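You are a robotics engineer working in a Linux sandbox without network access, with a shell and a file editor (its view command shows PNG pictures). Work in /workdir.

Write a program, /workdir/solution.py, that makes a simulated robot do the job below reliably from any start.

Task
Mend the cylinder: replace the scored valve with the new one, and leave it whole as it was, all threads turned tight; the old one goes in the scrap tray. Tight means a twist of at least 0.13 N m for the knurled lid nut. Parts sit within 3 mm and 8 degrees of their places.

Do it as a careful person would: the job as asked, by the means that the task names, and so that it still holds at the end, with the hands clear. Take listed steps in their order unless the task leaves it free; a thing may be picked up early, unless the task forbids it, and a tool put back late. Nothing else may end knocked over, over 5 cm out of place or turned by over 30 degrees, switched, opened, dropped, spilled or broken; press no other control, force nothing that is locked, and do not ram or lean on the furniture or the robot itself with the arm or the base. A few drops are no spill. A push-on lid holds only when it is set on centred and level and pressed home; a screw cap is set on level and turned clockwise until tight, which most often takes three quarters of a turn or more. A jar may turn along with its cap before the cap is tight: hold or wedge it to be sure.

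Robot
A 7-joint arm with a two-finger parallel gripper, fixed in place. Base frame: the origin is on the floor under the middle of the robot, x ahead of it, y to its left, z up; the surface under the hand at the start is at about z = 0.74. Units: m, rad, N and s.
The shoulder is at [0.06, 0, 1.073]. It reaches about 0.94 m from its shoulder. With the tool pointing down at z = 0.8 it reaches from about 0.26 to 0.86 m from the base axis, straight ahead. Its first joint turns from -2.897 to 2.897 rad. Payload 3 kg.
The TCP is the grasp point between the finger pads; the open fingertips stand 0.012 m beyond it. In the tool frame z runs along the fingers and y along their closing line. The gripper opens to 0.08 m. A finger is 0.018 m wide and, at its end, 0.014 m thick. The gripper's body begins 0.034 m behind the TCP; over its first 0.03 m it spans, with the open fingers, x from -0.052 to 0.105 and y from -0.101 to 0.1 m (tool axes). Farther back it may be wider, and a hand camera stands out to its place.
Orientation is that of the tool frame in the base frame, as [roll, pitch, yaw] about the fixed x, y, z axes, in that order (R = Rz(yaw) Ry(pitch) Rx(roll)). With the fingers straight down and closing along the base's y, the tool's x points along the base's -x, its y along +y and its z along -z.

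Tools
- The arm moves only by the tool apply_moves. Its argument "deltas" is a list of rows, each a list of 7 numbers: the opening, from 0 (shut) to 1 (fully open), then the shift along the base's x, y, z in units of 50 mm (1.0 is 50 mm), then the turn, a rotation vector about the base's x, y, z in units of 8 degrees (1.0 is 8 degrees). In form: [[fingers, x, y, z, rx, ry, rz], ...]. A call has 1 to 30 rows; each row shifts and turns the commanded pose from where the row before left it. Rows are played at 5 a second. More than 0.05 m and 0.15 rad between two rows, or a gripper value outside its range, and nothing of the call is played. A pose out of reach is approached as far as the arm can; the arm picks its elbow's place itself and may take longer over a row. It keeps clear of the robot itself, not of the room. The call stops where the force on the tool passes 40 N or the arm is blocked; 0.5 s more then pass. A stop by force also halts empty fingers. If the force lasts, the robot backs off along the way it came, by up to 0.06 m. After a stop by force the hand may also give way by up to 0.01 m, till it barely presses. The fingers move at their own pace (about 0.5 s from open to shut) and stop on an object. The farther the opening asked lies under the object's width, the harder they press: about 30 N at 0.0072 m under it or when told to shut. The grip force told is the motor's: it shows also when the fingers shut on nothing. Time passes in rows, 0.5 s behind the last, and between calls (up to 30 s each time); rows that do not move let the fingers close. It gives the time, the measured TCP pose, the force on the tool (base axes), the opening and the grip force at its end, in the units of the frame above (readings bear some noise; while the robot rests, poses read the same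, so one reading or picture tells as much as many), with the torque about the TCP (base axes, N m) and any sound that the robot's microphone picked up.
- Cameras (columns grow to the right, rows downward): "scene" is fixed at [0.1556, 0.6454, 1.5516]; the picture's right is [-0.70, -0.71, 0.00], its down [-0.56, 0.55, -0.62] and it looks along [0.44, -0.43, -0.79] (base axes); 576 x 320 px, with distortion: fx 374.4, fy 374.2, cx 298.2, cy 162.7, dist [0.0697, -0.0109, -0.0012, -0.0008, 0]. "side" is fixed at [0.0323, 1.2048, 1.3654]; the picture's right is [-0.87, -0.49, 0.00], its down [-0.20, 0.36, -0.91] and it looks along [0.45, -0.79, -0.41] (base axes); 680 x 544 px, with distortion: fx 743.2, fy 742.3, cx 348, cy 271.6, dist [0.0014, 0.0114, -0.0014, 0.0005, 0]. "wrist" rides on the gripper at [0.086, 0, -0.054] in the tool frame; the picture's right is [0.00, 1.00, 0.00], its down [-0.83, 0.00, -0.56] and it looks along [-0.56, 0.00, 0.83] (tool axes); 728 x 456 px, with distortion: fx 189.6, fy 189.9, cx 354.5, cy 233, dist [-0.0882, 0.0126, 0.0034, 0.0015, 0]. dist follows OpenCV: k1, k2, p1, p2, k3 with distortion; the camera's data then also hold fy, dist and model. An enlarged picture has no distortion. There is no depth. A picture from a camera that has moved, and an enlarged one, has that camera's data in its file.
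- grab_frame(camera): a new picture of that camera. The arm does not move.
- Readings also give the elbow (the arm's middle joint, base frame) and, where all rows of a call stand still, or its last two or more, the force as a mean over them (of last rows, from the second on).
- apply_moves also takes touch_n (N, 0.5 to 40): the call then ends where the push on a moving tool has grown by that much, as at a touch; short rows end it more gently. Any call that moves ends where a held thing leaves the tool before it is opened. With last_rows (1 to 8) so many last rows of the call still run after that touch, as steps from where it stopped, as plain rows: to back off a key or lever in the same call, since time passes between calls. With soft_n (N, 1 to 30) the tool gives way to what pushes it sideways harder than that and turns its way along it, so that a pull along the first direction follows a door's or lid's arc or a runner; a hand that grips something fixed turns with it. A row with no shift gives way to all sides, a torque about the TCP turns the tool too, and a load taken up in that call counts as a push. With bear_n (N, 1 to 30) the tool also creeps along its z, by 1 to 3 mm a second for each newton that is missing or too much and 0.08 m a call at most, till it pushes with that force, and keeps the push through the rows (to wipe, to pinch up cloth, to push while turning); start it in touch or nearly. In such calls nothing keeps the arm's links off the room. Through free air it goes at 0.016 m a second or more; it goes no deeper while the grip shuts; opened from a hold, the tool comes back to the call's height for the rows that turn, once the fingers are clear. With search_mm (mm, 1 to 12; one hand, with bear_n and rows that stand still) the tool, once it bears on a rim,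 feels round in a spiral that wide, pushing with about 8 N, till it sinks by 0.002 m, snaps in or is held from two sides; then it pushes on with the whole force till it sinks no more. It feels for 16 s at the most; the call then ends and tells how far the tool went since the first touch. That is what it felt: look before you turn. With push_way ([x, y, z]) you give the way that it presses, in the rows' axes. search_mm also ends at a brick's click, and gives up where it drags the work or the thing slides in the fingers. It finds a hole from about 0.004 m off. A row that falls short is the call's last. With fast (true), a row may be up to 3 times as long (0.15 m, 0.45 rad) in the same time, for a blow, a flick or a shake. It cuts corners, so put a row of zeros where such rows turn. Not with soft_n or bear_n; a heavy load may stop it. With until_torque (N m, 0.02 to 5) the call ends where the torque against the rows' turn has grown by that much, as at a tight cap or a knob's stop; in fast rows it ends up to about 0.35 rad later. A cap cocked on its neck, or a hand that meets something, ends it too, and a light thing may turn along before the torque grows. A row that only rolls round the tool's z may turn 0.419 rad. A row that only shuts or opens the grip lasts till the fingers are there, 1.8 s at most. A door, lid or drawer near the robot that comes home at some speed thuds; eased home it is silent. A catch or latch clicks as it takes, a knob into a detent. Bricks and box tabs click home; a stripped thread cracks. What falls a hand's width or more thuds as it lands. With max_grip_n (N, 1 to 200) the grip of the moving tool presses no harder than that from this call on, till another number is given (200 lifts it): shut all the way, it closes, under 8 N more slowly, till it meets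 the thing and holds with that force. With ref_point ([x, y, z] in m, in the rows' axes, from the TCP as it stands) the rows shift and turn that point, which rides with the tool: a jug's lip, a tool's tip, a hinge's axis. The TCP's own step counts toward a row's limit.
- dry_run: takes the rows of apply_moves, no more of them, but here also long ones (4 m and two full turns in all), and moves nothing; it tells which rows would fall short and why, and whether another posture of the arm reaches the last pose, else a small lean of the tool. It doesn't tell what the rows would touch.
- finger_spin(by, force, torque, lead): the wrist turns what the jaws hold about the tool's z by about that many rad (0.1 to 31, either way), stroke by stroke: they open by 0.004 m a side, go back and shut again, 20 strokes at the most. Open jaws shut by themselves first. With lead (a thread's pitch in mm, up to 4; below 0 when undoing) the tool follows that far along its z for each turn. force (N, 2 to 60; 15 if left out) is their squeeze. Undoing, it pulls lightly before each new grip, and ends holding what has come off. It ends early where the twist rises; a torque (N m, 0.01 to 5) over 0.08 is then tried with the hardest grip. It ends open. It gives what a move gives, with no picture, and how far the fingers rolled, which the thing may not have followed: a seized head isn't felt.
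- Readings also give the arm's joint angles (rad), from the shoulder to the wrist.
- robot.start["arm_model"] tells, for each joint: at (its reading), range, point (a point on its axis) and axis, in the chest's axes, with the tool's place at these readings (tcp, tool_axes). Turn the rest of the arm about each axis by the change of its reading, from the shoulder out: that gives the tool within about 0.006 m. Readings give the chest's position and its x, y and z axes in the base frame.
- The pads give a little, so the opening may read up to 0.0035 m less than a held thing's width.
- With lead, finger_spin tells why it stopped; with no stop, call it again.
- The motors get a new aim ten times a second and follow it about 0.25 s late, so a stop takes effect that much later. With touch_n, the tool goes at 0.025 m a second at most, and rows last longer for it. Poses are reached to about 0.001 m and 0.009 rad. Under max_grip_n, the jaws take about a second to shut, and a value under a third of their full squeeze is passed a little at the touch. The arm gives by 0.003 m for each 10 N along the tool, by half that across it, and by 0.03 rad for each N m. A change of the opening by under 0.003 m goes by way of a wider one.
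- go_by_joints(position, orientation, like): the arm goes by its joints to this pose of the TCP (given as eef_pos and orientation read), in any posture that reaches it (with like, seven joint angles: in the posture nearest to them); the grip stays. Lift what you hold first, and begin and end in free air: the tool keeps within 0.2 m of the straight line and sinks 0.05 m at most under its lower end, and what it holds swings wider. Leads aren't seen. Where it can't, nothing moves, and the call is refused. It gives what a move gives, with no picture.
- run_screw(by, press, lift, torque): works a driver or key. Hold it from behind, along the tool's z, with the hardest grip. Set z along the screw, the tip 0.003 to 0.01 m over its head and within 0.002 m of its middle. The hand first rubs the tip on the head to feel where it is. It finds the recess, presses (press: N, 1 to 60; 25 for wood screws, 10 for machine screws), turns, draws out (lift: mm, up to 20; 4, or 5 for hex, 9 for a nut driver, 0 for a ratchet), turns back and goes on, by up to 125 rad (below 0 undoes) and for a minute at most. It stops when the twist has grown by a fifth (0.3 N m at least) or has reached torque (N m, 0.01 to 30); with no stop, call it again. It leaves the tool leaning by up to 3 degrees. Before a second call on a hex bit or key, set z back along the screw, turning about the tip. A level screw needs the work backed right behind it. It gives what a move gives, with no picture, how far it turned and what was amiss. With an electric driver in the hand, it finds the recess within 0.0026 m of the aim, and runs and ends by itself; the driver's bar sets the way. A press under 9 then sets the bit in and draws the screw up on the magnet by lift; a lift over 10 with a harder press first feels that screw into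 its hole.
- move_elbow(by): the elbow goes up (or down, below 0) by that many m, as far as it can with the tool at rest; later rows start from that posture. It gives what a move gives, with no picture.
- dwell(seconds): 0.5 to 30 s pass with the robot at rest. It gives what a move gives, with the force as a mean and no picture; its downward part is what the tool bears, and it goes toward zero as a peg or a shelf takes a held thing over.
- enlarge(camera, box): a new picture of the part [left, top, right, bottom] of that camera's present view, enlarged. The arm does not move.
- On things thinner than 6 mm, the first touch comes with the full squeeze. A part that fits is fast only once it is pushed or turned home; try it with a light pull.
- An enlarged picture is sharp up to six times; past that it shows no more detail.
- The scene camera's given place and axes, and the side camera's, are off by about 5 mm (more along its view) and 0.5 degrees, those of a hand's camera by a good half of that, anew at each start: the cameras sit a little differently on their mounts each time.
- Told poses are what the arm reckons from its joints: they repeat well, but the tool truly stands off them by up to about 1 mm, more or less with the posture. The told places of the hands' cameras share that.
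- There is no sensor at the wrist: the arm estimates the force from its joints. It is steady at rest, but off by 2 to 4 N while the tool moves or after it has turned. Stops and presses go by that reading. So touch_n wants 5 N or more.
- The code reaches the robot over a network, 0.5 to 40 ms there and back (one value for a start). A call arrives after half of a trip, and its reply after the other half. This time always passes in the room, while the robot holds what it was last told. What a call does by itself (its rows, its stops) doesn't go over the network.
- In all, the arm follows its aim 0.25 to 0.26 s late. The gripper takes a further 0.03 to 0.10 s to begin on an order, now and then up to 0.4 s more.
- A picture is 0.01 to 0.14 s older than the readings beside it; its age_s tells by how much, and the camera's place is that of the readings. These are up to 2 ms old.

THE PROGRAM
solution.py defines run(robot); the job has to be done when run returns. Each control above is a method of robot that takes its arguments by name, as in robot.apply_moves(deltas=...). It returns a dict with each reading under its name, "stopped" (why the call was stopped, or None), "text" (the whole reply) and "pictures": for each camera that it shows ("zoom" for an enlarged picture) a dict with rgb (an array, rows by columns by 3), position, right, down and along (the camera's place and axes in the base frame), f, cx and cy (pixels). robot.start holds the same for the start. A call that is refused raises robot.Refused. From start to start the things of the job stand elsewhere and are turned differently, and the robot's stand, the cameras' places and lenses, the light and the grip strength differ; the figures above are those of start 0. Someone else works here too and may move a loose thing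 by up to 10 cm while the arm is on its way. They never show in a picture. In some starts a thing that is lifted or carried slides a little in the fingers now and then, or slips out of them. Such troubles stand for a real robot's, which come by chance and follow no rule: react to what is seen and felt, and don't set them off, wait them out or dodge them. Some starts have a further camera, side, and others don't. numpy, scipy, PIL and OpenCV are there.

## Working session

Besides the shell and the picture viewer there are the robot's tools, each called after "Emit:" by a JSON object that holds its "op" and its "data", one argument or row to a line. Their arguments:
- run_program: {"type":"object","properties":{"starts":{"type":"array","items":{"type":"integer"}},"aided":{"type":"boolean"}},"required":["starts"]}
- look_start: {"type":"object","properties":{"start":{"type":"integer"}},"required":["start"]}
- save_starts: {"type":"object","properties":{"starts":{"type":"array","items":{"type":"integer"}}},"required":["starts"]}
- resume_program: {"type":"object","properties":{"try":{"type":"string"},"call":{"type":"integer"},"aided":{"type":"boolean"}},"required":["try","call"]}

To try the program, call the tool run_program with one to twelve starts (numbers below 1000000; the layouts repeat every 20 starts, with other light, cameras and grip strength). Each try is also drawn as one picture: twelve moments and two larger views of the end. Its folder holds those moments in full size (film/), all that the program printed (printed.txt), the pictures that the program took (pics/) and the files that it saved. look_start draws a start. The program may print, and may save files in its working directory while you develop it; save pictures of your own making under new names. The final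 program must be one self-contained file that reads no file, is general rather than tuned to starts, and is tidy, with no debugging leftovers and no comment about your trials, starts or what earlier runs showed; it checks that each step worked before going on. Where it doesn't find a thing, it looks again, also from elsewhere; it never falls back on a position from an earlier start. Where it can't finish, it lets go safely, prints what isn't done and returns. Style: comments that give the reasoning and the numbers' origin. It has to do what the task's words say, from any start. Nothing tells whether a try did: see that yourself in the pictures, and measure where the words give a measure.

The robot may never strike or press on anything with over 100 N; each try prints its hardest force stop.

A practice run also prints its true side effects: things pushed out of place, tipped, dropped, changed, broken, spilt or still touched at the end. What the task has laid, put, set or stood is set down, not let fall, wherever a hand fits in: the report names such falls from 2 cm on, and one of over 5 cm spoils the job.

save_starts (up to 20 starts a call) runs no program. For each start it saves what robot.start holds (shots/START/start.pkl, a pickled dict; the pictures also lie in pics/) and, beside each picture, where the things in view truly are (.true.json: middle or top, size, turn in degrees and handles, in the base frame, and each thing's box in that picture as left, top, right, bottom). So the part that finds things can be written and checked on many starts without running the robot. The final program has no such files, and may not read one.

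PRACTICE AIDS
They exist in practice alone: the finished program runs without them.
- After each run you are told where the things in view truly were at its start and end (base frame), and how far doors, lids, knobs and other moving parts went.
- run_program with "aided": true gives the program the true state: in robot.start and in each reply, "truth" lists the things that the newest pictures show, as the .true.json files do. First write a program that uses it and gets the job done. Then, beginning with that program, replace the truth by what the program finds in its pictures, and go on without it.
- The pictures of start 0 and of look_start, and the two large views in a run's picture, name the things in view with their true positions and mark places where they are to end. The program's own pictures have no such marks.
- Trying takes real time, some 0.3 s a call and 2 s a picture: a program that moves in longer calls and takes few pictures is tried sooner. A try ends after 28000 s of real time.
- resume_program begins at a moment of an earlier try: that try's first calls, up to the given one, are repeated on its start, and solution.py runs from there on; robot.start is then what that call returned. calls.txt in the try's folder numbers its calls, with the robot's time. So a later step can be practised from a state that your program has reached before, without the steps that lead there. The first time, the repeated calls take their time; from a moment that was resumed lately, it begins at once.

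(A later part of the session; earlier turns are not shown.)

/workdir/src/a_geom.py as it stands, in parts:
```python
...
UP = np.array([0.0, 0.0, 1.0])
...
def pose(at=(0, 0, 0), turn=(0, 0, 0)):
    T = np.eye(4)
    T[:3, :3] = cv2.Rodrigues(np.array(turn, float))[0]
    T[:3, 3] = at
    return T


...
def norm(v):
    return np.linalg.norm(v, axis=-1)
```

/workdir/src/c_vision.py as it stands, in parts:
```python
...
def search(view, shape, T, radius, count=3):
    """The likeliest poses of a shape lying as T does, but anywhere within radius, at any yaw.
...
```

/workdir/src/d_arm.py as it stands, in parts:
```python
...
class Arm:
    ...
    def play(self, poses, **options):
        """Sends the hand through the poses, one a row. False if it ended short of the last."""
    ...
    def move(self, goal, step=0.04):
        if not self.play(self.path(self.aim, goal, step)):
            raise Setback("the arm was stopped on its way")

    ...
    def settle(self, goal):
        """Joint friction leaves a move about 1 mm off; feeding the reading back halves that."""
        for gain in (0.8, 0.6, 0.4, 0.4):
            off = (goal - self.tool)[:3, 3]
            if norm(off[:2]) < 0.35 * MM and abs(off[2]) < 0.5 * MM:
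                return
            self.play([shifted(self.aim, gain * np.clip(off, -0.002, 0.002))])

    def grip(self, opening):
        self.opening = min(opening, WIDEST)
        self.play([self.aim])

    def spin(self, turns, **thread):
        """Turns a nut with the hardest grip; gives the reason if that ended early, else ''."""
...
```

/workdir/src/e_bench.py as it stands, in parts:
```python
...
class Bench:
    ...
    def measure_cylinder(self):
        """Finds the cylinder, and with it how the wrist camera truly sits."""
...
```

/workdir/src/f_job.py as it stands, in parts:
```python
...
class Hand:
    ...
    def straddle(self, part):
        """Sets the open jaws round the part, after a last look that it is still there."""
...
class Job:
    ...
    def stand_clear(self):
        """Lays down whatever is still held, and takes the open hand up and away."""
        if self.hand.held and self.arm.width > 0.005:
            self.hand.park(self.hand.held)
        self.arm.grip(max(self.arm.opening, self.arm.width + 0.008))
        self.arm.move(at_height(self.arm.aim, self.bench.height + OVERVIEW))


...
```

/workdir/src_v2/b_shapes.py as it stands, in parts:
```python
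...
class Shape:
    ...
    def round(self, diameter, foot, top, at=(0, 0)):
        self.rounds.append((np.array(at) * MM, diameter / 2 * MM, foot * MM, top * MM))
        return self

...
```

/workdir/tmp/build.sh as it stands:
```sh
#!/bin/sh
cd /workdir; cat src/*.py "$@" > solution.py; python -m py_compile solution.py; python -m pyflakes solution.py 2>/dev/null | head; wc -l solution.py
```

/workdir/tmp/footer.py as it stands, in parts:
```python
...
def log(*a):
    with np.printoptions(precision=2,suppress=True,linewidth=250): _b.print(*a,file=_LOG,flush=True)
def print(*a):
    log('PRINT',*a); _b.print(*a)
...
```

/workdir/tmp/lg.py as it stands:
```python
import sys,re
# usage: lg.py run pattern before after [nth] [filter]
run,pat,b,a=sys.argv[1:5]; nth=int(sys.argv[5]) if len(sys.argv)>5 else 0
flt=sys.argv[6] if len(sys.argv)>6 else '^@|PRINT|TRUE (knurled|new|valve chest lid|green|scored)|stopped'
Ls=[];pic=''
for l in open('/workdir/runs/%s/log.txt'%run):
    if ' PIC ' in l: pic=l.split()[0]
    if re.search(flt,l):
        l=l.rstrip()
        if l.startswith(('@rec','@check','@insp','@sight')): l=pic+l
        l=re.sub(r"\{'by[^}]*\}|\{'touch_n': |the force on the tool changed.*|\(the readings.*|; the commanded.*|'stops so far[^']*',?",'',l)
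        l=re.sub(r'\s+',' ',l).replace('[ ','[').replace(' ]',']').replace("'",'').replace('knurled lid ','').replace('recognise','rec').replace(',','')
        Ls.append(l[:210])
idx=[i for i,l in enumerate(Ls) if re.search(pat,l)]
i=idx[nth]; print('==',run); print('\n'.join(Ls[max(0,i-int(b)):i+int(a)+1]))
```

Emit:
{"op": "run_program", "data": {
  "starts": [6,20,21,22,23,24,25,27,30,33,38,39],
  "aided": true
}}

```text
start 6: the program ran to its end; ended at 1278 s after 561 calls; force stops 0; side effects: none; picture: runs/017_start6/film.png
truly, at the start (base frame, m): new valve middle [0.68, -0.386, 0.747], turned 51.0 degrees; green valve chest middle [0.601, -0.255, 0.811], turned -135.0 degrees; valve chest lid middle [0.601, -0.255, 0.824], turned -135.0 degrees; knurled lid nut middle [0.591, -0.286, 0.834], turned -135.0 degrees; knurled lid nut middle [0.611, -0.224, 0.834], turned -135.0 degrees; scrap tray top [0.453, -0.413, 0.744], turned -156.0 degrees; scrap tray middle [0.453, -0.413, 0.746], turned -156.0 degrees
truly, at the end (base frame, m): new valve middle [0.601, -0.253, 0.809], turned 45.0 degrees; green valve chest middle [0.601, -0.254, 0.811], turned -135.0 degrees; valve chest lid middle [0.601, -0.254, 0.824], turned -135.0 degrees; knurled lid nut middle [0.591, -0.284, 0.834], turned -165.0 degrees; knurled lid nut middle [0.611, -0.222, 0.834], turned -163.0 degrees; scored valve middle [0.451, -0.417, 0.751], turned -136.0 degrees; scrap tray top [0.453, -0.413, 0.744], turned -156.0 degrees; scrap tray middle [0.453, -0.413, 0.746], turned -156.0 degrees; lagged steam cylinder middle [0.601, -0.253, 0.789], turned -135.0 degrees; valve chest leaflet middle [0.726, -0.546, 0.873], turned -133.0 degrees
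The new valve: it needs a new grip before it can be fitted.
The new valve is in, both nuts are tight and the old valve is in the scrap tray.

start 20: the program ran to its end; ended at 1068 s after 459 calls; force stops 0; side effects: none; picture: runs/017_start20/film.png
truly, at the start (base frame, m): new valve middle [0.59, 0.543, 0.751], turned -131.0 degrees; green valve chest middle [0.605, 0.345, 0.811], turned -90.0 degrees; valve chest lid middle [0.605, 0.345, 0.824], turned -90.0 degrees; knurled lid nut middle [0.62, 0.316, 0.834], turned -90.0 degrees; knurled lid nut middle [0.59, 0.374, 0.834], turned -90.0 degrees; scrap tray top [0.582, 0.105, 0.744], turned -99.0 degrees; scrap tray middle [0.582, 0.105, 0.746], turned -99.0 degrees; lagged steam cylinder middle [0.605, 0.345, 0.789], turned -90.0 degrees
truly, at the end (base frame, m): new valve middle [0.605, 0.345, 0.809], turned -90.0 degrees; green valve chest middle [0.605, 0.346, 0.811], turned -90.0 degrees; valve chest lid middle [0.606, 0.346, 0.824], turned -90.0 degrees; knurled lid nut middle [0.62, 0.317, 0.834], turned -120.0 degrees; knurled lid nut middle [0.59, 0.375, 0.834], turned -123.0 degrees; scored valve middle [0.582, 0.104, 0.751], turned -90.0 degrees; scrap tray top [0.582, 0.105, 0.744], turned -99.0 degrees; scrap tray middle [0.582, 0.105, 0.746], turned -99.0 degrees; lagged steam cylinder middle [0.605, 0.346, 0.789], turned -90.0 degrees; valve chest leaflet middle [0.921, 0.235, 0.873], turned -91.0 degrees
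The new valve is in, both nuts are tight and the old valve is in the scrap tray.

start 21: the program ran to its end; ended at 1080 s after 465 calls; force stops 0; side effects: none; picture: runs/017_start21/film.png
truly, at the start (base frame, m): new valve middle [0.619, 0.662, 0.753], turned 35.0 degrees; green valve chest middle [0.605, 0.395, 0.811], turned -90.0 degrees; valve chest lid middle [0.605, 0.395, 0.824], turned -90.0 degrees; knurled lid nut middle [0.62, 0.366, 0.834], turned -90.0 degrees; knurled lid nut middle [0.59, 0.424, 0.834], turned -90.0 degrees; scrap tray top [0.644, 0.193, 0.744], turned -91.0 degrees; lagged steam cylinder middle [0.605, 0.395, 0.789], turned -90.0 degrees
truly, at the end (base frame, m): new valve middle [0.604, 0.394, 0.809], turned 90.0 degrees; green valve chest middle [0.604, 0.394, 0.811], turned -90.0 degrees; valve chest lid middle [0.604, 0.394, 0.824], turned -91.0 degrees; knurled lid nut middle [0.619, 0.365, 0.834], turned -119.0 degrees; knurled lid nut middle [0.589, 0.424, 0.834], turned -120.0 degrees; scored valve middle [0.645, 0.191, 0.751], turned -90.0 degrees; scrap tray top [0.644, 0.193, 0.744], turned -91.0 degrees; scrap tray middle [0.644, 0.193, 0.746], turned -91.0 degrees; lagged steam cylinder middle [0.604, 0.394, 0.789], turned -90.0 degrees; valve chest leaflet middle [0.923, 0.268, 0.873], turned -91.0 degrees
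The new valve: it needs a new grip before it can be fitted.
The new valve is in, both nuts are tight and the old valve is in the scrap tray.

start 22: the program ran to its end; ended at 1111 s after 491 calls; force stops 0; side effects: none; picture: runs/017_start22/film.png
truly, at the start (base frame, m): new valve middle [0.614, 0.282, 0.747], turned 12.0 degrees; green valve chest middle [0.605, 0.395, 0.811], turned -90.0 degrees; valve chest lid middle [0.605, 0.395, 0.824], turned -90.0 degrees; knurled lid nut middle [0.62, 0.366, 0.834], turned -90.0 degrees; knurled lid nut middle [0.59, 0.424, 0.834], turned -90.0 degrees; scrap tray top [0.621, 0.183, 0.744], turned -95.0 degrees; lagged steam cylinder middle [0.605, 0.395, 0.789], turned -90.0 degrees; scrap tray middle [0.621, 0.183, 0.746], turned -95.0 degrees
truly, at the end (base frame, m): new valve middle [0.604, 0.396, 0.809], turned 91.0 degrees; green valve chest middle [0.604, 0.395, 0.811], turned -90.0 degrees; valve chest lid middle [0.605, 0.396, 0.824], turned -89.0 degrees; knurled lid nut middle [0.619, 0.367, 0.834], turned -120.0 degrees; knurled lid nut middle [0.589, 0.425, 0.834], turned -123.0 degrees; scored valve middle [0.623, 0.182, 0.751], turned -90.0 degrees; scrap tray top [0.621, 0.183, 0.744], turned -95.0 degrees; scrap tray middle [0.621, 0.183, 0.746], turned -95.0 degrees; valve chest leaflet middle [0.893, 0.252, 0.873], turned -85.0 degrees; lagged steam cylinder middle [0.604, 0.396, 0.789], turned -90.0 degrees
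The new valve: it needs a new grip before it can be fitted.
The lid: it slipped out of the fingers.
The new valve is in, both nuts are tight and the old valve is in the scrap tray.

start 23: the program ran to its end; ended at 996 s after 424 calls; force stops 0; side effects: none; picture: runs/017_start23/film.png
truly, at the start (base frame, m): new valve middle [0.543, 0.554, 0.751], turned -23.0 degrees; green valve chest middle [0.605, 0.345, 0.811], turned -90.0 degrees; valve chest lid middle [0.605, 0.345, 0.824], turned -90.0 degrees; knurled lid nut middle [0.62, 0.316, 0.834], turned -90.0 degrees; knurled lid nut middle [0.59, 0.374, 0.834], turned -90.0 degrees; scrap tray top [0.59, 0.159, 0.744], turned -71.0 degrees; scrap tray middle [0.59, 0.159, 0.746], turned -71.0 degrees
truly, at the end (base frame, m): new valve middle [0.605, 0.345, 0.809], turned -90.0 degrees; green valve chest middle [0.605, 0.345, 0.811], turned -90.0 degrees; valve chest lid middle [0.605, 0.345, 0.824], turned -90.0 degrees; knurled lid nut middle [0.62, 0.316, 0.834], turned -117.0 degrees; knurled lid nut middle [0.589, 0.374, 0.834], turned -118.0 degrees; scored valve middle [0.591, 0.157, 0.751], turned -91.0 degrees; scrap tray top [0.59, 0.159, 0.744], turned -71.0 degrees; scrap tray middle [0.59, 0.159, 0.746], turned -71.0 degrees; lagged steam cylinder middle [0.605, 0.345, 0.789], turned -90.0 degrees; valve chest leaflet middle [0.903, 0.241, 0.873], turned -92.0 degrees
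The new valve is in, both nuts are tight and the old valve is in the scrap tray.

start 24: the program ran to its end; ended at 1245 s after 568 calls; force stops 0; side effects: none; picture: runs/017_start24/film.png
truly, at the start (base frame, m): new valve middle [0.603, 0.393, 0.747], turned 49.0 degrees; green valve chest middle [0.705, 0.345, 0.811], turned -90.0 degrees; valve chest lid middle [0.705, 0.345, 0.824], turned -90.0 degrees; knurled lid nut middle [0.72, 0.316, 0.834], turned -90.0 degrees; knurled lid nut middle [0.69, 0.374, 0.834], turned -90.0 degrees; scrap tray top [0.738, 0.133, 0.744], turned -100.0 degrees
truly, at the end (base frame, m): new valve middle [0.704, 0.346, 0.809], turned 90.0 degrees; green valve chest middle [0.705, 0.346, 0.811], turned -90.0 degrees; valve chest lid middle [0.704, 0.346, 0.824], turned -90.0 degrees; knurled lid nut middle [0.719, 0.317, 0.834], turned -132.0 degrees; knurled lid nut middle [0.689, 0.375, 0.834], turned -121.0 degrees; scored valve middle [0.739, 0.131, 0.751], turned -90.0 degrees; scrap tray top [0.738, 0.133, 0.744], turned -100.0 degrees; scrap tray middle [0.738, 0.133, 0.746], turned -100.0 degrees; valve chest leaflet middle [0.982, 0.21, 0.873], turned -77.0 degrees; lagged steam cylinder middle [0.704, 0.346, 0.789], turned -90.0 degrees
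The new valve: it needs a new grip before it can be fitted.
The new valve: it slipped out of the fingers.
The new valve: it needs a new grip before it can be fitted.
The nut: it slipped out of the fingers.
Stopped, as a nut is down on the lid but was not felt to take the whole twist. Not done: make sure that both nuts are tight.

start 25: the program ran to its end; ended at 1367 s after 708 calls; force stops 0; side effects: none; picture: runs/017_start25/film.png
truly, at the start (base frame, m): new valve middle [0.524, 0.152, 0.747], turned -71.0 degrees; green valve chest middle [0.655, 0.295, 0.811], turned -90.0 degrees; valve chest lid middle [0.655, 0.295, 0.824], turned -90.0 degrees; knurled lid nut middle [0.67, 0.266, 0.834], turned -90.0 degrees; knurled lid nut middle [0.64, 0.324, 0.834], turned -90.0 degrees; scrap tray top [0.627, 0.057, 0.744], turned -85.0 degrees; scrap tray middle [0.627, 0.057, 0.746], turned -85.0 degrees; lagged steam cylinder middle [0.655, 0.295, 0.789], turned -90.0 degrees
truly, at the end (base frame, m): new valve middle [0.655, 0.295, 0.809], turned -90.0 degrees; green valve chest middle [0.655, 0.296, 0.811], turned -90.0 degrees; valve chest lid middle [0.655, 0.296, 0.824], turned -90.0 degrees; knurled lid nut middle [0.67, 0.267, 0.834], turned -117.0 degrees; knurled lid nut middle [0.64, 0.325, 0.834], turned -108.0 degrees; scored valve middle [0.623, 0.052, 0.751], turned -90.0 degrees; scrap tray top [0.627, 0.057, 0.744], turned -85.0 degrees; scrap tray middle [0.627, 0.057, 0.746], turned -85.0 degrees; lagged steam cylinder middle [0.655, 0.296, 0.789], turned -90.0 degrees; valve chest leaflet middle [0.939, 0.183, 0.873], turned -99.0 degrees
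The new valve: it slipped out of the fingers.
The chest: it slipped out of the fingers.
The chest: it is no longer where it was.
The new valve is in, both nuts are tight and the old valve is in the scrap tray.

start 27: the program ran to its end; ended at 1103 s after 475 calls; force stops 0; side effects: none; picture: runs/017_start27/film.png
truly, at the start (base frame, m): new valve middle [0.661, 0.559, 0.751], turned -86.0 degrees; green valve chest middle [0.655, 0.295, 0.811], turned -90.0 degrees; valve chest lid middle [0.655, 0.295, 0.824], turned -90.0 degrees; knurled lid nut middle [0.67, 0.266, 0.834], turned -90.0 degrees; knurled lid nut middle [0.64, 0.324, 0.834], turned -90.0 degrees; scrap tray top [0.628, 0.038, 0.744], turned -56.0 degrees; scrap tray middle [0.628, 0.038, 0.746], turned -56.0 degrees
truly, at the end (base frame, m): new valve middle [0.655, 0.295, 0.809], turned -91.0 degrees; green valve chest middle [0.655, 0.295, 0.811], turned -90.0 degrees; valve chest lid middle [0.655, 0.295, 0.824], turned -90.0 degrees; knurled lid nut middle [0.67, 0.266, 0.834], turned -117.0 degrees; knurled lid nut middle [0.64, 0.324, 0.834], turned 65.0 degrees; scored valve middle [0.632, 0.034, 0.751], turned -90.0 degrees; scrap tray top [0.628, 0.038, 0.744], turned -56.0 degrees; scrap tray middle [0.628, 0.038, 0.746], turned -56.0 degrees; lagged steam cylinder middle [0.655, 0.295, 0.789], turned -90.0 degrees; valve chest leaflet middle [0.933, 0.147, 0.873], turned -82.0 degrees
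The new valve: it needs a new grip before it can be fitted.
The new valve: it slipped out of the fingers.
The new valve: it needs a new grip before it can be fitted.
The new valve is in, both nuts are tight and the old valve is in the scrap tray.

start 30: the program ran to its end; ended at 1096 s after 470 calls; force stops 0; side effects: none; picture: runs/017_start30/film.png
truly, at the start (base frame, m): new valve middle [0.648, 0.264, 0.747], turned -123.0 degrees; green valve chest middle [0.605, 0.395, 0.811], turned -90.0 degrees; valve chest lid middle [0.605, 0.395, 0.824], turned -90.0 degrees; knurled lid nut middle [0.62, 0.366, 0.834], turned -90.0 degrees; knurled lid nut middle [0.59, 0.424, 0.834], turned -90.0 degrees; scrap tray top [0.583, 0.146, 0.744], turned -108.0 degrees; scrap tray middle [0.583, 0.146, 0.746], turned -108.0 degrees; lagged steam cylinder middle [0.605, 0.395, 0.789], turned -90.0 degrees
truly, at the end (base frame, m): new valve middle [0.604, 0.395, 0.809], turned -90.0 degrees; green valve chest middle [0.605, 0.396, 0.811], turned -90.0 degrees; valve chest lid middle [0.605, 0.396, 0.824], turned -90.0 degrees; knurled lid nut middle [0.619, 0.366, 0.834], turned -26.0 degrees; knurled lid nut middle [0.589, 0.424, 0.834], turned -121.0 degrees; scored valve middle [0.583, 0.145, 0.751], turned -90.0 degrees; scrap tray top [0.583, 0.146, 0.744], turned -108.0 degrees; scrap tray middle [0.583, 0.146, 0.746], turned -108.0 degrees; lagged steam cylinder middle [0.604, 0.395, 0.789], turned -90.0 degrees; valve chest leaflet middle [0.913, 0.254, 0.873], turned -88.0 degrees
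The nut: it slipped out of the fingers.
The new valve is in, both nuts are tight and the old valve is in the scrap tray.

start 33: the program ran to its end; ended at 1040 s after 456 calls; force stops 0; side effects: none; picture: runs/017_start33/film.png
truly, at the start (base frame, m): new valve middle [0.619, 0.533, 0.751], turned -115.0 degrees; green valve chest middle [0.605, 0.295, 0.811], turned -90.0 degrees; valve chest lid middle [0.605, 0.295, 0.824], turned -90.0 degrees; knurled lid nut middle [0.62, 0.266, 0.834], turned -90.0 degrees; knurled lid nut middle [0.59, 0.324, 0.834], turned -90.0 degrees; scrap tray top [0.615, 0.086, 0.744], turned -110.0 degrees; lagged steam cylinder middle [0.605, 0.295, 0.789], turned -90.0 degrees; scrap tray middle [0.615, 0.086, 0.746], turned -110.0 degrees
truly, at the end (base frame, m): new valve middle [0.604, 0.295, 0.809], turned -89.0 degrees; green valve chest middle [0.604, 0.295, 0.811], turned -90.0 degrees; valve chest lid middle [0.603, 0.295, 0.824], turned -89.0 degrees; knurled lid nut middle [0.619, 0.266, 0.834], turned -116.0 degrees; knurled lid nut middle [0.588, 0.324, 0.834], turned -120.0 degrees; scored valve middle [0.616, 0.084, 0.751], turned -89.0 degrees; scrap tray top [0.615, 0.086, 0.744], turned -110.0 degrees; scrap tray middle [0.615, 0.086, 0.746], turned -110.0 degrees; lagged steam cylinder middle [0.604, 0.295, 0.789], turned -90.0 degrees; valve chest leaflet middle [0.887, 0.212, 0.873], turned -93.0 degrees
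The new valve is in, both nuts are tight and the old valve is in the scrap tray.

start 38: the program ran to its end; ended at 1032 s after 458 calls; force stops 0; side effects: none; picture: runs/017_start38/film.png
truly, at the start (base frame, m): new valve middle [0.096, 0.715, 0.751], turned 109.0 degrees; green valve chest middle [0.29, 0.636, 0.811], turned -45.0 degrees; valve chest lid middle [0.29, 0.636, 0.824], turned -45.0 degrees; knurled lid nut middle [0.321, 0.626, 0.834], turned -45.0 degrees; knurled lid nut middle [0.259, 0.646, 0.834], turned -45.0 degrees; scrap tray top [0.468, 0.518, 0.744], turned -37.0 degrees; lagged steam cylinder middle [0.29, 0.636, 0.789], turned -45.0 degrees
truly, at the end (base frame, m): new valve middle [0.29, 0.635, 0.809], turned 134.0 degrees; green valve chest middle [0.289, 0.635, 0.811], turned -45.0 degrees; valve chest lid middle [0.29, 0.635, 0.824], turned -45.0 degrees; knurled lid nut middle [0.32, 0.626, 0.834], turned -65.0 degrees; knurled lid nut middle [0.258, 0.646, 0.834], turned -80.0 degrees; scored valve middle [0.472, 0.517, 0.751], turned -45.0 degrees; scrap tray top [0.468, 0.518, 0.744], turned -37.0 degrees; scrap tray middle [0.468, 0.518, 0.746], turned -37.0 degrees; lagged steam cylinder middle [0.289, 0.636, 0.789], turned -45.0 degrees; valve chest leaflet middle [0.576, 0.749, 0.873], turned -39.0 degrees
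The lid: it is no longer where it was.
The new valve is in, both nuts are tight and the old valve is in the scrap tray.

start 39: the program ran to its end; ended at 1078 s after 466 calls; force stops 0; side effects: none; picture: runs/017_start39/film.png
truly, at the start (base frame, m): new valve middle [0.618, -0.092, 0.747], turned 31.0 degrees; green valve chest middle [0.707, -0.148, 0.811], turned -135.0 degrees; valve chest lid middle [0.707, -0.148, 0.824], turned -135.0 degrees; knurled lid nut middle [0.697, -0.18, 0.834], turned -135.0 degrees; knurled lid nut middle [0.717, -0.117, 0.834], turned -135.0 degrees; scrap tray top [0.56, -0.305, 0.744], turned -132.0 degrees
truly, at the end (base frame, m): new valve middle [0.706, -0.148, 0.809], turned 45.0 degrees; green valve chest middle [0.706, -0.148, 0.811], turned -135.0 degrees; valve chest lid middle [0.706, -0.148, 0.824], turned -135.0 degrees; knurled lid nut middle [0.697, -0.179, 0.834], turned -161.0 degrees; knurled lid nut middle [0.716, -0.117, 0.834], turned -162.0 degrees; scored valve middle [0.559, -0.305, 0.751], turned -136.0 degrees; scrap tray top [0.56, -0.305, 0.744], turned -132.0 degrees; scrap tray middle [0.56, -0.305, 0.746], turned -132.0 degrees; lagged steam cylinder middle [0.707, -0.148, 0.789], turned -135.0 degrees; valve chest leaflet middle [0.816, -0.45, 0.873], turned -132.0 degrees
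The new valve: it needs a new grip before it can be fitted.
The new valve is in, both nuts are tight and the old valve is in the scrap tray.
```

```bash
cd /workdir && cat tmp/nuts.py; cat > tmp/nuts2.py <<'E'
import re,glob,sys
for f in sorted(glob.glob('/workdir/runs/%s/log.txt'%sys.argv[1])):
    cur=None; last=None; out=[]; g=0; xy=None
    for l in open(f):
        m=re.match(r'#\d+ (\S+).* t \S+ \[\s*(\S+)\s+(\S+)\s+(\S+)\s*\].* w \S+ (\S+) q7',l)
        if m:
            if cur is not None and tag!=m[1].split('>')[2:3] : cur.append((tag[0][:3] if tag else '-',last))
            tag=m[1].split('>')[2:3]; xy=(float(m[2])/1e3,float(m[3])/1e3)
            if 'resists' in l: g=max(g,float(m[5]))
            if cur is not None and 'inspect' in l:
                a0=cur[0][1][1]; s=' '.join('%s:%d'%(t,(a0-v[1]+180)%360-180) for t,v in cur[1:] if t in('spi','res')); print(f.split('/')[-2],g,cur[0][1],s,felt); cur=None
        m=re.match(r'\s+TRUE knurled lid nut (\S+) (\S+) (\S+) (\S+) (\S+)',l)
        if m and xy and abs(float(m[1])-xy[0])+abs(float(m[2])-xy[1])<.015: last=(float(m[3]),float(m[4]),int(m[5]))
        if l.startswith('@seat nut'): cur=[('seat',last)]; felt=[]; g=0
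        if l.startswith('@resists'): felt.append(int(l.split()[1]))
E
python tmp/nuts2.py '01[67]_*' | sort -k2 -n
```

```text
exec(open('/workdir/tmp/bench.py').read().split("if __name__")[0])
rows=[]
for f in sorted(glob.glob('runs/'+sys.argv[1])):
    run=f.split('/')[-1]; txt=open(f+'/log.txt').read(); felt=[]; g=[]; stops=[]
    for l in txt.split('\n'):
        if ' PIC ' in l: n=int(l.split()[0][1:])
        if 'resists>grip' in l: g.append(float(re.search(r' w \S+ (\S+)',l)[1]))
        if 'tighten>spin' in l: stops.append(re.search(r'rolled: (\S+?)\W*\'',l)[1]+('S' if 'stopped' in l else ''))
        if l.startswith('@resists'): felt.append(l.split()[1])
        if l.startswith('@inspect nut') or 'come tight' in l:
            if 'come tight' in l: n=int(re.search(r'#(\d+) PIC',txt[txt.index(l):])[1])
            d=L(f+'/v%03d.pkl'%n); c=tr(d,'lagged steam cylinder')[0]
            rows.append((max(g),run,[(int(np.degrees(wrap(np.radians(c['yaw']-t['yaw'])))),t['centre'][2]) for t in tr(d,TN['nut']) if t['centre'][2]>.8],felt,stops)); felt=[]; g=[]; stops=[]
for r in sorted(rows): print(*r)
print(tr(d,TN['nut'])[0])
017_start24 21.4 (0.838, -97.0, 0) spi:17 res:18 spi:21 res:21 spi:22 res:23 spi:24 [1, 2, 1]
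017_start24 21.6 (0.838, -112.0, 0) spi:17 res:17 spi:20 [3]
017_start23 24.4 (0.838, -92.0, 0) spi:23 res:23 spi:26 [3]
017_start23 24.6 (0.838, -94.0, 0) spi:21 res:21 spi:23 [3]
017_start6 25.5 (0.838, -135.0, 0) spi:23 res:23 spi:27 res:27 spi:29 res:29 spi:31 [2, 2, 3]
017_start6 25.6 (0.838, -131.0, 0) spi:25 res:26 spi:29 res:29 spi:31 res:31 spi:32 [1, 2, 3]
016_start11 26.4 (0.838, -94.0, 0) spi:22 res:22 spi:24 [4]
016_start7 26.4 (0.838, -91.0, 0) spi:21 res:21 spi:23 [4]
016_start7 26.4 (0.838, -96.0, 0) spi:21 res:21 spi:24 res:23 spi:25 [2, 4]
016_start11 26.6 (0.838, -93.0, 0) spi:22 res:22 spi:24 res:24 spi:26 [2, 3]
016_start15 27.3 (0.838, -90.0, 0) spi:20 res:20 spi:22 [4]
016_start15 27.3 (0.838, -95.0, 0) spi:20 res:21 spi:22 [3]
016_start5 27.3 (0.838, -92.0, 0) spi:26 res:25 spi:28 [4]
016_start9 27.6 (0.838, -92.0, 0) spi:20 res:21 spi:23 res:23 spi:25 res:25 spi:27 [0, 2, 1]
017_start22 27.6 (0.838, -92.0, 0) spi:25 res:26 spi:29 res:29 spi:31 [2, 4]
017_start22 27.7 (0.838, -94.0, 0) spi:24 res:24 spi:27 [3]
016_start5 27.9 (0.838, -91.0, 0) spi:24 res:25 spi:27 [3]
016_start9 27.9 (0.838, -92.0, 0) spi:21 res:22 spi:24 [3]
016_start17 31.4 (0.838, -89.0, 0) spi:19 res:20 spi:26 [4]
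016_start17 31.5 (0.838, -87.0, 0) spi:23 res:18 spi:28 [4]
016_start16 35.5 (0.838, -89.0, 0) spi:44 res:44 spi:34 [4]
016_start16 35.5 (0.838, -93.0, 0) spi:29 res:29 spi:32 [4]
017_start25 36.3 (0.838, -81.0, 0) spi:24 res:24 spi:27 [4]
017_start25 36.5 (0.838, -91.0, 0) spi:24 res:23 spi:26 [4]
017_start30 39.1 (0.838, 7.0, 0) spi:30 res:29 spi:33 [3]
017_start30 40.1 (0.838, -86.0, 0) spi:32 res:25 spi:35 [4]
017_start38 40.4 (0.838, -45.0, 0) spi:33 res:32 spi:35 [4]
017_start38 40.6 (0.838, -43.0, 0) spi:33 res:33 spi:22 [4]
017_start33 41.1 (0.838, -88.0, 0) spi:28 res:25 spi:29 [4]
016_start12 41.4 (0.838, -85.0, 0) spi:89 res:81 spi:92 [4]
016_start12 41.5 (0.838, -90.0, 0) spi:27 res:21 spi:34 [4]
017_start27 41.5 (0.838, -90.0, 0) spi:20 res:17 spi:27 [4]
017_start27 41.5 (0.838, 93.0, 0) spi:27 res:23 spi:28 [4]
017_start33 41.5 (0.838, -89.0, 0) spi:26 res:21 spi:31 [4]
016_start19 42.4 (0.838, -135.0, 0) spi:31 res:22 spi:32 [4]
016_start19 42.6 (0.838, -134.0, 0) spi:24 res:19 spi:30 [4]
016_start8 43.4 (0.838, -92.0, 0) spi:24 res:19 spi:27 [4]
016_start8 44.0 (0.838, -88.0, 0) spi:29 res:25 spi:32 [4]
017_start20 44.3 (0.838, -88.0, 0) spi:33 res:33 spi:35 [4]
017_start21 44.3 (0.838, -87.0, 0) spi:28 res:28 spi:32 [3]
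017_start20 44.4 (0.838, -90.0, 0) spi:26 res:19 spi:30 [4]
016_start14 44.5 (0.838, -84.0, 0) spi:32 res:27 spi:33 [3]
017_start21 44.5 (0.838, -87.0, 0) spi:28 res:22 spi:33 [4]
016_start14 44.7 (0.838, -91.0, 0) spi:27 res:21 spi:31 [4]
017_start39 45.2 (0.838, -134.0, 0) spi:30 res:23 spi:28 [4]
017_start39 45.7 (0.838, -133.0, 0) spi:26 res:21 spi:28 [4]
```

```bash
cd /workdir && python tmp/lg.py 017_start25 'PRINT The chest: it slipped' 5 200 0 '^@rec.*\(|^@choose|^@check|^@seat|^@insp|PRINT|TRUE (green|new)|stopped' | head -50
```

```text
== 017_start25
 TRUE green valve chest 0.456 0.07 0.789 -90.0 0
#434@check_hold chest 0.83 [-0.5 -0. 6.1] [-0.3 -0.5 -0.3] 0.06
#435 fit_on>seat>visit_cylinder>travel>move t 795.1 [455.9 71.4 874.1] [3.141 -0.003 -1.571] F [-1.6 1.2 1.0] Tz -0.15 w 0.0 27.6 q7 -1.473 [stopped in row 4: the held thing left the tool
 TRUE green valve chest 0.463 0.061 0.749 -90.0 0
@seat ? NameError("name offset is not defined")
PRINT The chest: it slipped out of the fingers.
#446@rec chest [463. 61. 748.] (0.83 284 [463.3 61.4 749.2] [0. 0. 90.])
@choose_grasp chest -0.36 [463.3 61.4 754.7] [0. -0. 90.] 0.066
 TRUE green valve chest 0.469 0.03 0.749 -91.0 0
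 TRUE green valve chest 0.48 -0.026 0.749 -90.0 0
PRINT The chest: it is no longer where it was.
#463@rec chest [479. -25. 748.] (0.82 302 [480.2 -25.4 749.2] [0. 0. 90.3])
@choose_grasp chest -0.36 [480.2 -25.4 754.7] [0. -0. 90.3] 0.066
#469@rec chest [480. -25. 749.] (0.94 346 [479.7 -25.3 749.2] [0. 0. 90.2])
 TRUE green valve chest 0.48 -0.026 0.785 -90.0 0
 TRUE green valve chest 0.48 -0.026 0.784 -90.0 0
#476@check_hold chest 0.79 [-0.3 -0.1 10.4] [-0. -0.1 -0.2] -0.0
 TRUE green valve chest 0.48 -0.026 0.864 -90.0 0
 TRUE green valve chest 0.655 0.295 0.872 -90.0 0
 TRUE green valve chest 0.655 0.295 0.873 -90.0 0
#481@check_hold chest 0.78 [-0.3 -0. 10.4] [-0. -0.1 -0.3] 0.0
 TRUE green valve chest 0.655 0.295 0.853 -90.0 0
#486@check_hold chest 0.79 [-0.7 -0. 10.7] [0.1 -0.4 0.1] 0.05
 TRUE green valve chest 0.655 0.294 0.852 -90.0 0
 TRUE green valve chest 0.655 0.294 0.85 -90.0 0
 TRUE green valve chest 0.654 0.295 0.851 -90.0 0
 TRUE green valve chest 0.655 0.295 0.851 -90.0 0
#491 fit_on>seat>feel 6} t 867.6 [654.9 294.7 831.2] [-3.14 -0.002 -1.574] F [-1.1 0.2 -1.7] Tz -0.16 w 0.0538 36.3 q7 -1.553 [stopped in row 17: 
 TRUE green valve chest 0.655 0.295 0.821 -90.0 0
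 TRUE green valve chest 0.655 0.294 0.851 -90.0 0
#494@check_hold chest 0.79 [-0.7 -0. 10.7] [0.1 -0.4 0.] -0.01
 TRUE green valve chest 0.655 0.294 0.85 -90.0 0
 TRUE green valve chest 0.655 0.293 0.851 -90.0 0
#499 fit_on>seat>feel 6} t 877.0 [655.5 293.8 857.4] [3.136 -0.007 -1.574] F [-0.4 -0.3 -2.6] Tz 0.11 w 0.0538 36.1 q7 -1.539 [stopped in row 5: 
 TRUE green valve chest 0.656 0.294 0.847 -90.0 0
 TRUE green valve chest 0.654 0.295 0.85 -90.0 1
#502@check_hold chest 0.8 [-0.7 0.1 10.7] [0.1 -0.4 -0.1] -0.01
 TRUE green valve chest 0.654 0.295 0.851 -90.0 1
 TRUE green valve chest 0.655 0.296 0.851 -90.0 1
 TRUE green valve chest 0.654 0.295 0.851 -90.0 1
#507 fit_on>seat>feel 6} t 887.1 [654.9 295.8 821.7] [-3.141 -0.012 -1.565] F [0.3 -0.5 -1.5] Tz 0.22 w 0.0538 35.9 q7 -1.56 [stopped in row 22: 
 TRUE green valve chest 0.655 0.296 0.811 -90.0 1
 TRUE green valve chest 0.655 0.296 0.811 -90.0 0
@seat chest [0. 0.] [1.5 -0.1 -0.2] [-0.2 0.3 0.3]
#517@inspect chest 0.89 [0.8 -0.2 -0.1] [0. 0. 0.2] -0.03
@choose_grasp lid -0.36 [478.6 395.1 753.5] [0. -0. 90.1] 0.066
#523@rec lid [479. 395. 744.] (0.9 279 [479.1 395.4 744.2] [0. 0. 90.1])
#532@check_hold lid 0.94 [0.5 0. 9.2] [-0.3 0.3 -0.1] 0.24
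#537@check_hold lid 0.89 [0.5 -0. 8.8] [-0.3 0.3 -0.] -0.0
```

```bash
cd /workdir && cat > tmp/nuts3.py <<'E'
import re,glob,sys
for f in sorted(glob.glob('/workdir/runs/%s/log.txt'%sys.argv[1])):
    last=None; xy=None; pend=None; g=0; a0=None
    for l in open(f):
        m=re.match(r'#\d+ (\S+).* t (\S+) \[\s*(\S+)\s+(\S+)\s+(\S+)\s*\].* w \S+ (\S+) q7',l)
        if m:
            if pend and a0 is not None: print(f.split('/')[-2],g,'by',pend[0],'%d->%d'%((a0-pend[1]+180)%360-180,(a0-last+180)%360-180),*pend[2:]); pend=None
            xy=(float(m[3])/1e3,float(m[4])/1e3); g=max(g,float(m[6]))
            if 'tighten>spin' in l and "'by': 28" not in l: pend=(round(float(re.search(r"'by': (\S+),",l)[1]),1),last,round(float(m[2])-t),re.search(r'F \[.*?Tz \S+',l)[0],l[l.index('fingers rolled')+15:].strip().replace("'",''))
            t=float(m[2])
        m=re.match(r'\s+TRUE knurled lid nut (\S+) (\S+) (\S+) (\S+) (\S+)',l)
        if m and xy and abs(float(m[1])-xy[0])+abs(float(m[2])-xy[1])<.015: last=float(m[4])
        if l.startswith('@seat nut'): a0=last
E
python tmp/nuts3.py '01[67]_*' | sort -k2 -n | grep stopped | cut -c1-200 | sed 's/it turns too hard, or the strokes slip,/HARD/'
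```

```text
016_start17 31.7 by 9.1 19->19 43 F [-1.9, 1.1, -1.3] Tz -0.24 7.226, strokes: 5, stopped: HARD at about 0.25 N m]
016_start17 31.7 by 9.3 9->23 44 F [-0.6, 1.5, -2.5] Tz -0.35 7.33, strokes: 5, stopped: HARD at about 0.23 N m]
016_start16 35.7 by 6.3 44->34 24 F [-0.7, 0.1, -1.2] Tz -0.02 3.211, strokes: 4, stopped: HARD at about 0.39 N m]
017_start30 39.9 by 9.4 -1->30 44 F [1.1, 1.6, -2.2] Tz -0.08 7.243, strokes: 5, stopped: HARD at about 0.33 N m]
017_start38 40.7 by 6.3 33->22 26 F [0.3, -0.2, -0.6] Tz -0.16 3.508, strokes: 4, stopped: HARD at about 0.27 N m]
017_start38 40.7 by 9.3 10->33 44 F [-0.7, -1.4, 0.4] Tz -0.03 6.72, strokes: 5, stopped: HARD at about 0.33 N m]
017_start38 41.0 by 9.3 10->33 44 F [0.5, -0.5, -1.5] Tz -0.01 6.72, strokes: 5, stopped: HARD at about 0.29 N m]
017_start33 41.6 by 9.3 9->26 44 F [-0.1, 4.2, 0.6] Tz -0.12 6.894, strokes: 5, stopped: HARD at about 0.28 N m]
016_start12 41.7 by 9.3 10->89 46 F [1.6, 6.7, 3.0] Tz -0.11 7.959, strokes: 5, stopped: HARD at about 0.34 N m]
016_start12 41.7 by 9.4 0->27 44 F [1.1, 3.0, 1.2] Tz 0.01 7.243, strokes: 5, stopped: HARD at about 0.37 N m]
017_start27 41.7 by 9.3 8->20 44 F [-0.4, 1.2, -2.8] Tz 0.25 6.894, strokes: 5, stopped: HARD at about 0.28 N m]
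016_start19 42.9 by 9.3 8->24 44 F [-2.9, -0.5, 0.3] Tz -0.12 6.894, strokes: 5, stopped: HARD at about 0.28 N m]
016_start8 44.0 by 6.3 19->27 25 F [-0.8, 0.7, -0.3] Tz -0.06 3.211, strokes: 4, stopped: HARD at about 0.36 N m]
016_start8 44.0 by 9.6 -9->24 44 F [0.0, 1.1, 0.5] Tz 0.03 6.981, strokes: 5, stopped: HARD at about 0.31 N m]
016_start14 44.7 by 6.3 21->31 27 F [0.8, 0.2, -0.4] Tz 0.0 3.84, strokes: 4, stopped: HARD at about 0.32 N m]
016_start14 44.7 by 6.3 27->33 26 F [1.3, -0.9, -0.1] Tz -0.12 3.334, strokes: 4, stopped: HARD at about 0.46 N m]
016_start14 44.7 by 9.3 10->32 45 F [1.1, -1.0, -0.5] Tz -0.12 6.72, strokes: 5, stopped: HARD at about 0.34 N m]
016_start14 44.7 by 9.4 0->27 44 F [2.4, -0.9, 0.5] Tz -0.16 7.243, strokes: 5, stopped: HARD at about 0.39 N m]
017_start21 44.7 by 9.6 -10->28 45 F [-1.9, 0.5, -0.9] Tz -0.2 7.243, strokes: 5, stopped: HARD at about 0.36 N m]
017_start20 44.8 by 9.3 11->26 44 F [3.0, 0.4, -2.2] Tz -0.26 6.894, strokes: 5, stopped: HARD at about 0.30 N m]
017_start39 45.7 by 9.3 8->26 45 F [2.3, 0.3, 1.3] Tz 0.1 6.912, strokes: 5, stopped: HARD at about 0.27 N m]
```

```bash
cd /workdir && ls tmp/*.py; cat tmp/twist*.py 2>/dev/null | head -60; grep -h "^@" runs/015_start0/log.txt | grep -v "^@\(rec\|cyl\|meas\|spot\|surv\|choose\)" | head -30 | cut -c1-220
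```

```text
tmp/base.py
tmp/bench.py
tmp/dev.py
tmp/drop1.py
tmp/ed.py
tmp/footer.py
tmp/lg.py
tmp/mont.py
tmp/nuts.py
tmp/nuts2.py
tmp/nuts3.py
tmp/pm.py
tmp/search1.py
tmp/seats.py
tmp/t.py
tmp/t1.py
tmp/t2.py
tmp/t3.py
tmp/t4.py
tmp/t5.py
tmp/t6.py
tmp/t7.py
tmp/t8.py
tmp/t9.py
tmp/twist.py
tmp/x1.py
tmp/x2.py

def _run(robot):
    job=Job(robot); arm,hand,bench=job.arm,job.hand,job.bench
    bench.measure_cylinder()
    for part in (*job.nuts, job.lid, job.chest, job.old): part.pose = bench.cylinder @ part.place
    rng=np.random.default_rng(0); C=bench.cylinder
    def err(G): return [round(float(norm((G-arm.tool)[:2,3])*1e3),2),round(float(norm(turn_between(arm.tool,G))*1e3))]
    for k in range(24):
        G=hand_pose(apply(C,(*rng.uniform(-.003,.003,2),.09)),yaw_of(C)); arm.move(shifted(G,(*rng.uniform(-.001,.001,2),.02))); arm.feel(G,10); e=[err(G)]
        gp,gr=((.8,.8),(.8,0),(.5,0),(.4,.4))[k%4]
        for _ in range(5):
            arm.play([nudged(arm.aim,np.r_[gp*(G-arm.tool)[:3,3],gr*turn_between(arm.tool,G)],FREE)]); e.append(err(G))
        arm.feel(shifted(arm.aim,-UP*.004)); e.append(err(G)); log('@S',k%4,e)
    nut=job.nuts[0]; hand.straddle(nut); T0=arm.aim; G=arm.tool
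    arm.spin(by=3,force=40,torque=0.3); arm.grip(.031); arm.move(G); arm.settle(G); T0=arm.aim
    for rep in range(6):
        for kind,stroke in (('A',(.05,.1,.15,.2)),('B',(.14,.28,.42))):
            for thr,closed in ((.05,0),(.1,0),(.15,0),(.13,1),(.18,1),(.23,1),(.28,1),(.35,1)):
                arm.grip(0 if closed else .031); ok=arm.play([T0@pose(turn=UP*a) for a in stroke],until_torque=thr)
                log('@Q',kind,thr,closed,int(not ok),arm.reading['grasp_force']); arm.grip(.031); arm.move(T0)
    job.stand_clear()
@S 0 [[0.43, 6], [0.29, 7], [0.3, 6], [0.3, 5], [0.36, 4], [0.36, 6], [0.36, 6]]
@S 1 [[0.59, 4], [0.67, 4], [0.86, 4], [0.41, 4], [0.66, 4], [0.23, 4], [0.41, 4]]
@S 2 [[0.46, 5], [0.47, 4], [0.38, 4], [0.36, 4], [0.63, 4], [0.45, 4], [0.41, 4]]
@S 3 [[1.13, 4], [0.63, 4], [0.45, 4], [0.45, 4], [0.36, 6], [0.27, 6], [0.43, 6]]
@S 0 [[1.32, 6], [0.31, 8], [0.86, 10], [0.35, 6], [0.27, 8], [0.22, 6], [0.13, 6]]
@S 1 [[1.51, 6], [0.2, 6], [0.1, 6], [0.11, 6], [0.22, 6], [0.26, 6], [0.34, 6]]
@S 2 [[1.0, 6], [0.95, 6], [0.86, 6], [0.59, 6], [0.86, 6], [0.84, 6], [0.17, 6]]
@S 3 [[0.9, 6], [0.46, 5], [0.68, 8], [0.04, 6], [0.04, 6], [0.15, 8], [0.04, 7]]
@S 0 [[0.63, 4], [0.76, 4], [0.95, 7], [0.55, 7], [0.37, 7], [0.31, 7], [0.4, 5]]
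@S 1 [[0.74, 4], [0.07, 4], [0.13, 4], [0.13, 4], [0.13, 4], [0.13, 4], [0.07, 4]]
@S 2 [[0.06, 4], [0.15, 4], [0.06, 4], [0.06, 4], [0.15, 4], [0.15, 4], [0.17, 4]]
@S 3 [[1.14, 4], [0.58, 4], [0.56, 4], [0.55, 6], [0.45, 6], [0.07, 4], [0.17, 4]]
@S 0 [[1.07, 4], [1.01, 4], [0.38, 6], [0.52, 5], [0.42, 10], [0.02, 4], [0.18, 4]]
@S 1 [[1.23, 4], [1.09, 4], [0.69, 4], [1.03, 4], [0.34, 4], [0.34, 4], [0.36, 4]]
@S 2 [[2.22, 4], [1.1, 4], [0.57, 4], [0.62, 4], [0.82, 4], [0.28, 4], [0.32, 4]]
@S 3 [[2.29, 4], [0.82, 4], [0.86, 4], [0.55, 5], [0.49, 5], [0.49, 5], [0.32, 4]]
@S 0 [[1.54, 4], [0.22, 2], [0.12, 4], [0.46, 4], [0.33, 4], [0.61, 9], [1.02, 9]]
@S 1 [[1.12, 4], [0.51, 4], [0.29, 4], [0.95, 4], [0.4, 4], [0.6, 4], [0.4, 4]]
@S 2 [[1.25, 4], [0.88, 4], [0.57, 4], [0.82, 4], [0.46, 4], [0.46, 4], [0.46, 4]]
@S 3 [[1.63, 4], [0.5, 4], [0.52, 5], [0.33, 4], [0.42, 4], [0.03, 4], [0.2, 4]]
@S 0 [[1.31, 4], [0.04, 5], [0.17, 4], [0.07, 4], [0.11, 5], [0.32, 9], [0.42, 9]]
@S 1 [[1.54, 6], [0.53, 4], [0.31, 4], [0.7, 4], [0.62, 4], [0.62, 4], [0.16, 4]]
@S 2 [[1.68, 6], [0.32, 4], [0.37, 4], [0.51, 4], [0.2, 4], [0.31, 4], [0.35, 4]]
@S 3 [[1.5, 4], [1.22, 4], [0.54, 6], [0.64, 5], [0.36, 6], [0.32, 4], [0.71, 4]]
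@Q A 0.05 0 1 0.0
@Q A 0.1 0 0 0.1
@Q A 0.15 0 0 0.0
@Q A 0.13 1 1 30.0
@Q A 0.18 1 1 30.4
@Q A 0.23 1 0 30.2
```

```bash
cd /workdir && cp -r src src_v3 && cat > tmp/twist2.py <<'E'

def _run(robot):
    job=Job(robot); arm,hand,bench=job.arm,job.hand,job.bench
    bench.measure_cylinder()
    for part in (*job.nuts, job.lid, job.chest, job.old): part.pose = bench.cylinder @ part.place
    nut=job.nuts[0]; hand.straddle(nut); G=arm.tool
    def yaw(): return min([t for t in robot.truth if t['name']=='knurled lid nut' and 'centre' in t],key=lambda t:norm(np.array(t['centre'])-G[:3,3]))['yaw']
    log('@Y',yaw()); arm.spin(-0.7,lead=-1); arm.grip(.031); arm.move(G); arm.settle(G); T0=arm.aim; log('@Y',yaw())
    for rep in range(20):
        step,n=((.14,7),(.07,4),(.4,3),(.02,8))[rep%4 if rep>7 else 0]
        arm.grip(0); z0=arm.reading['ft_torque'][2]; g=arm.reading['grasp_force']
        arm.play([T0@pose(turn=UP*step*(k+1)) for k in range(n)]); z1=arm.reading['ft_torque'][2]
        z2=robot.dwell(seconds=0.6)['ft_torque'][2]; y1=yaw()
        arm.grip(.031); z3=arm.reading['ft_torque'][2]; z4=robot.dwell(seconds=0.6)['ft_torque'][2]
        log('@Q',rep,step,g,z0,z1,z2,z3,z4,'d',round(z2-z4,2),y1,yaw()); arm.move(T0)
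    job.stand_clear()
E
tmp/build.sh tmp/footer.py tmp/twist2.py
```

```text
1628 solution.py
```

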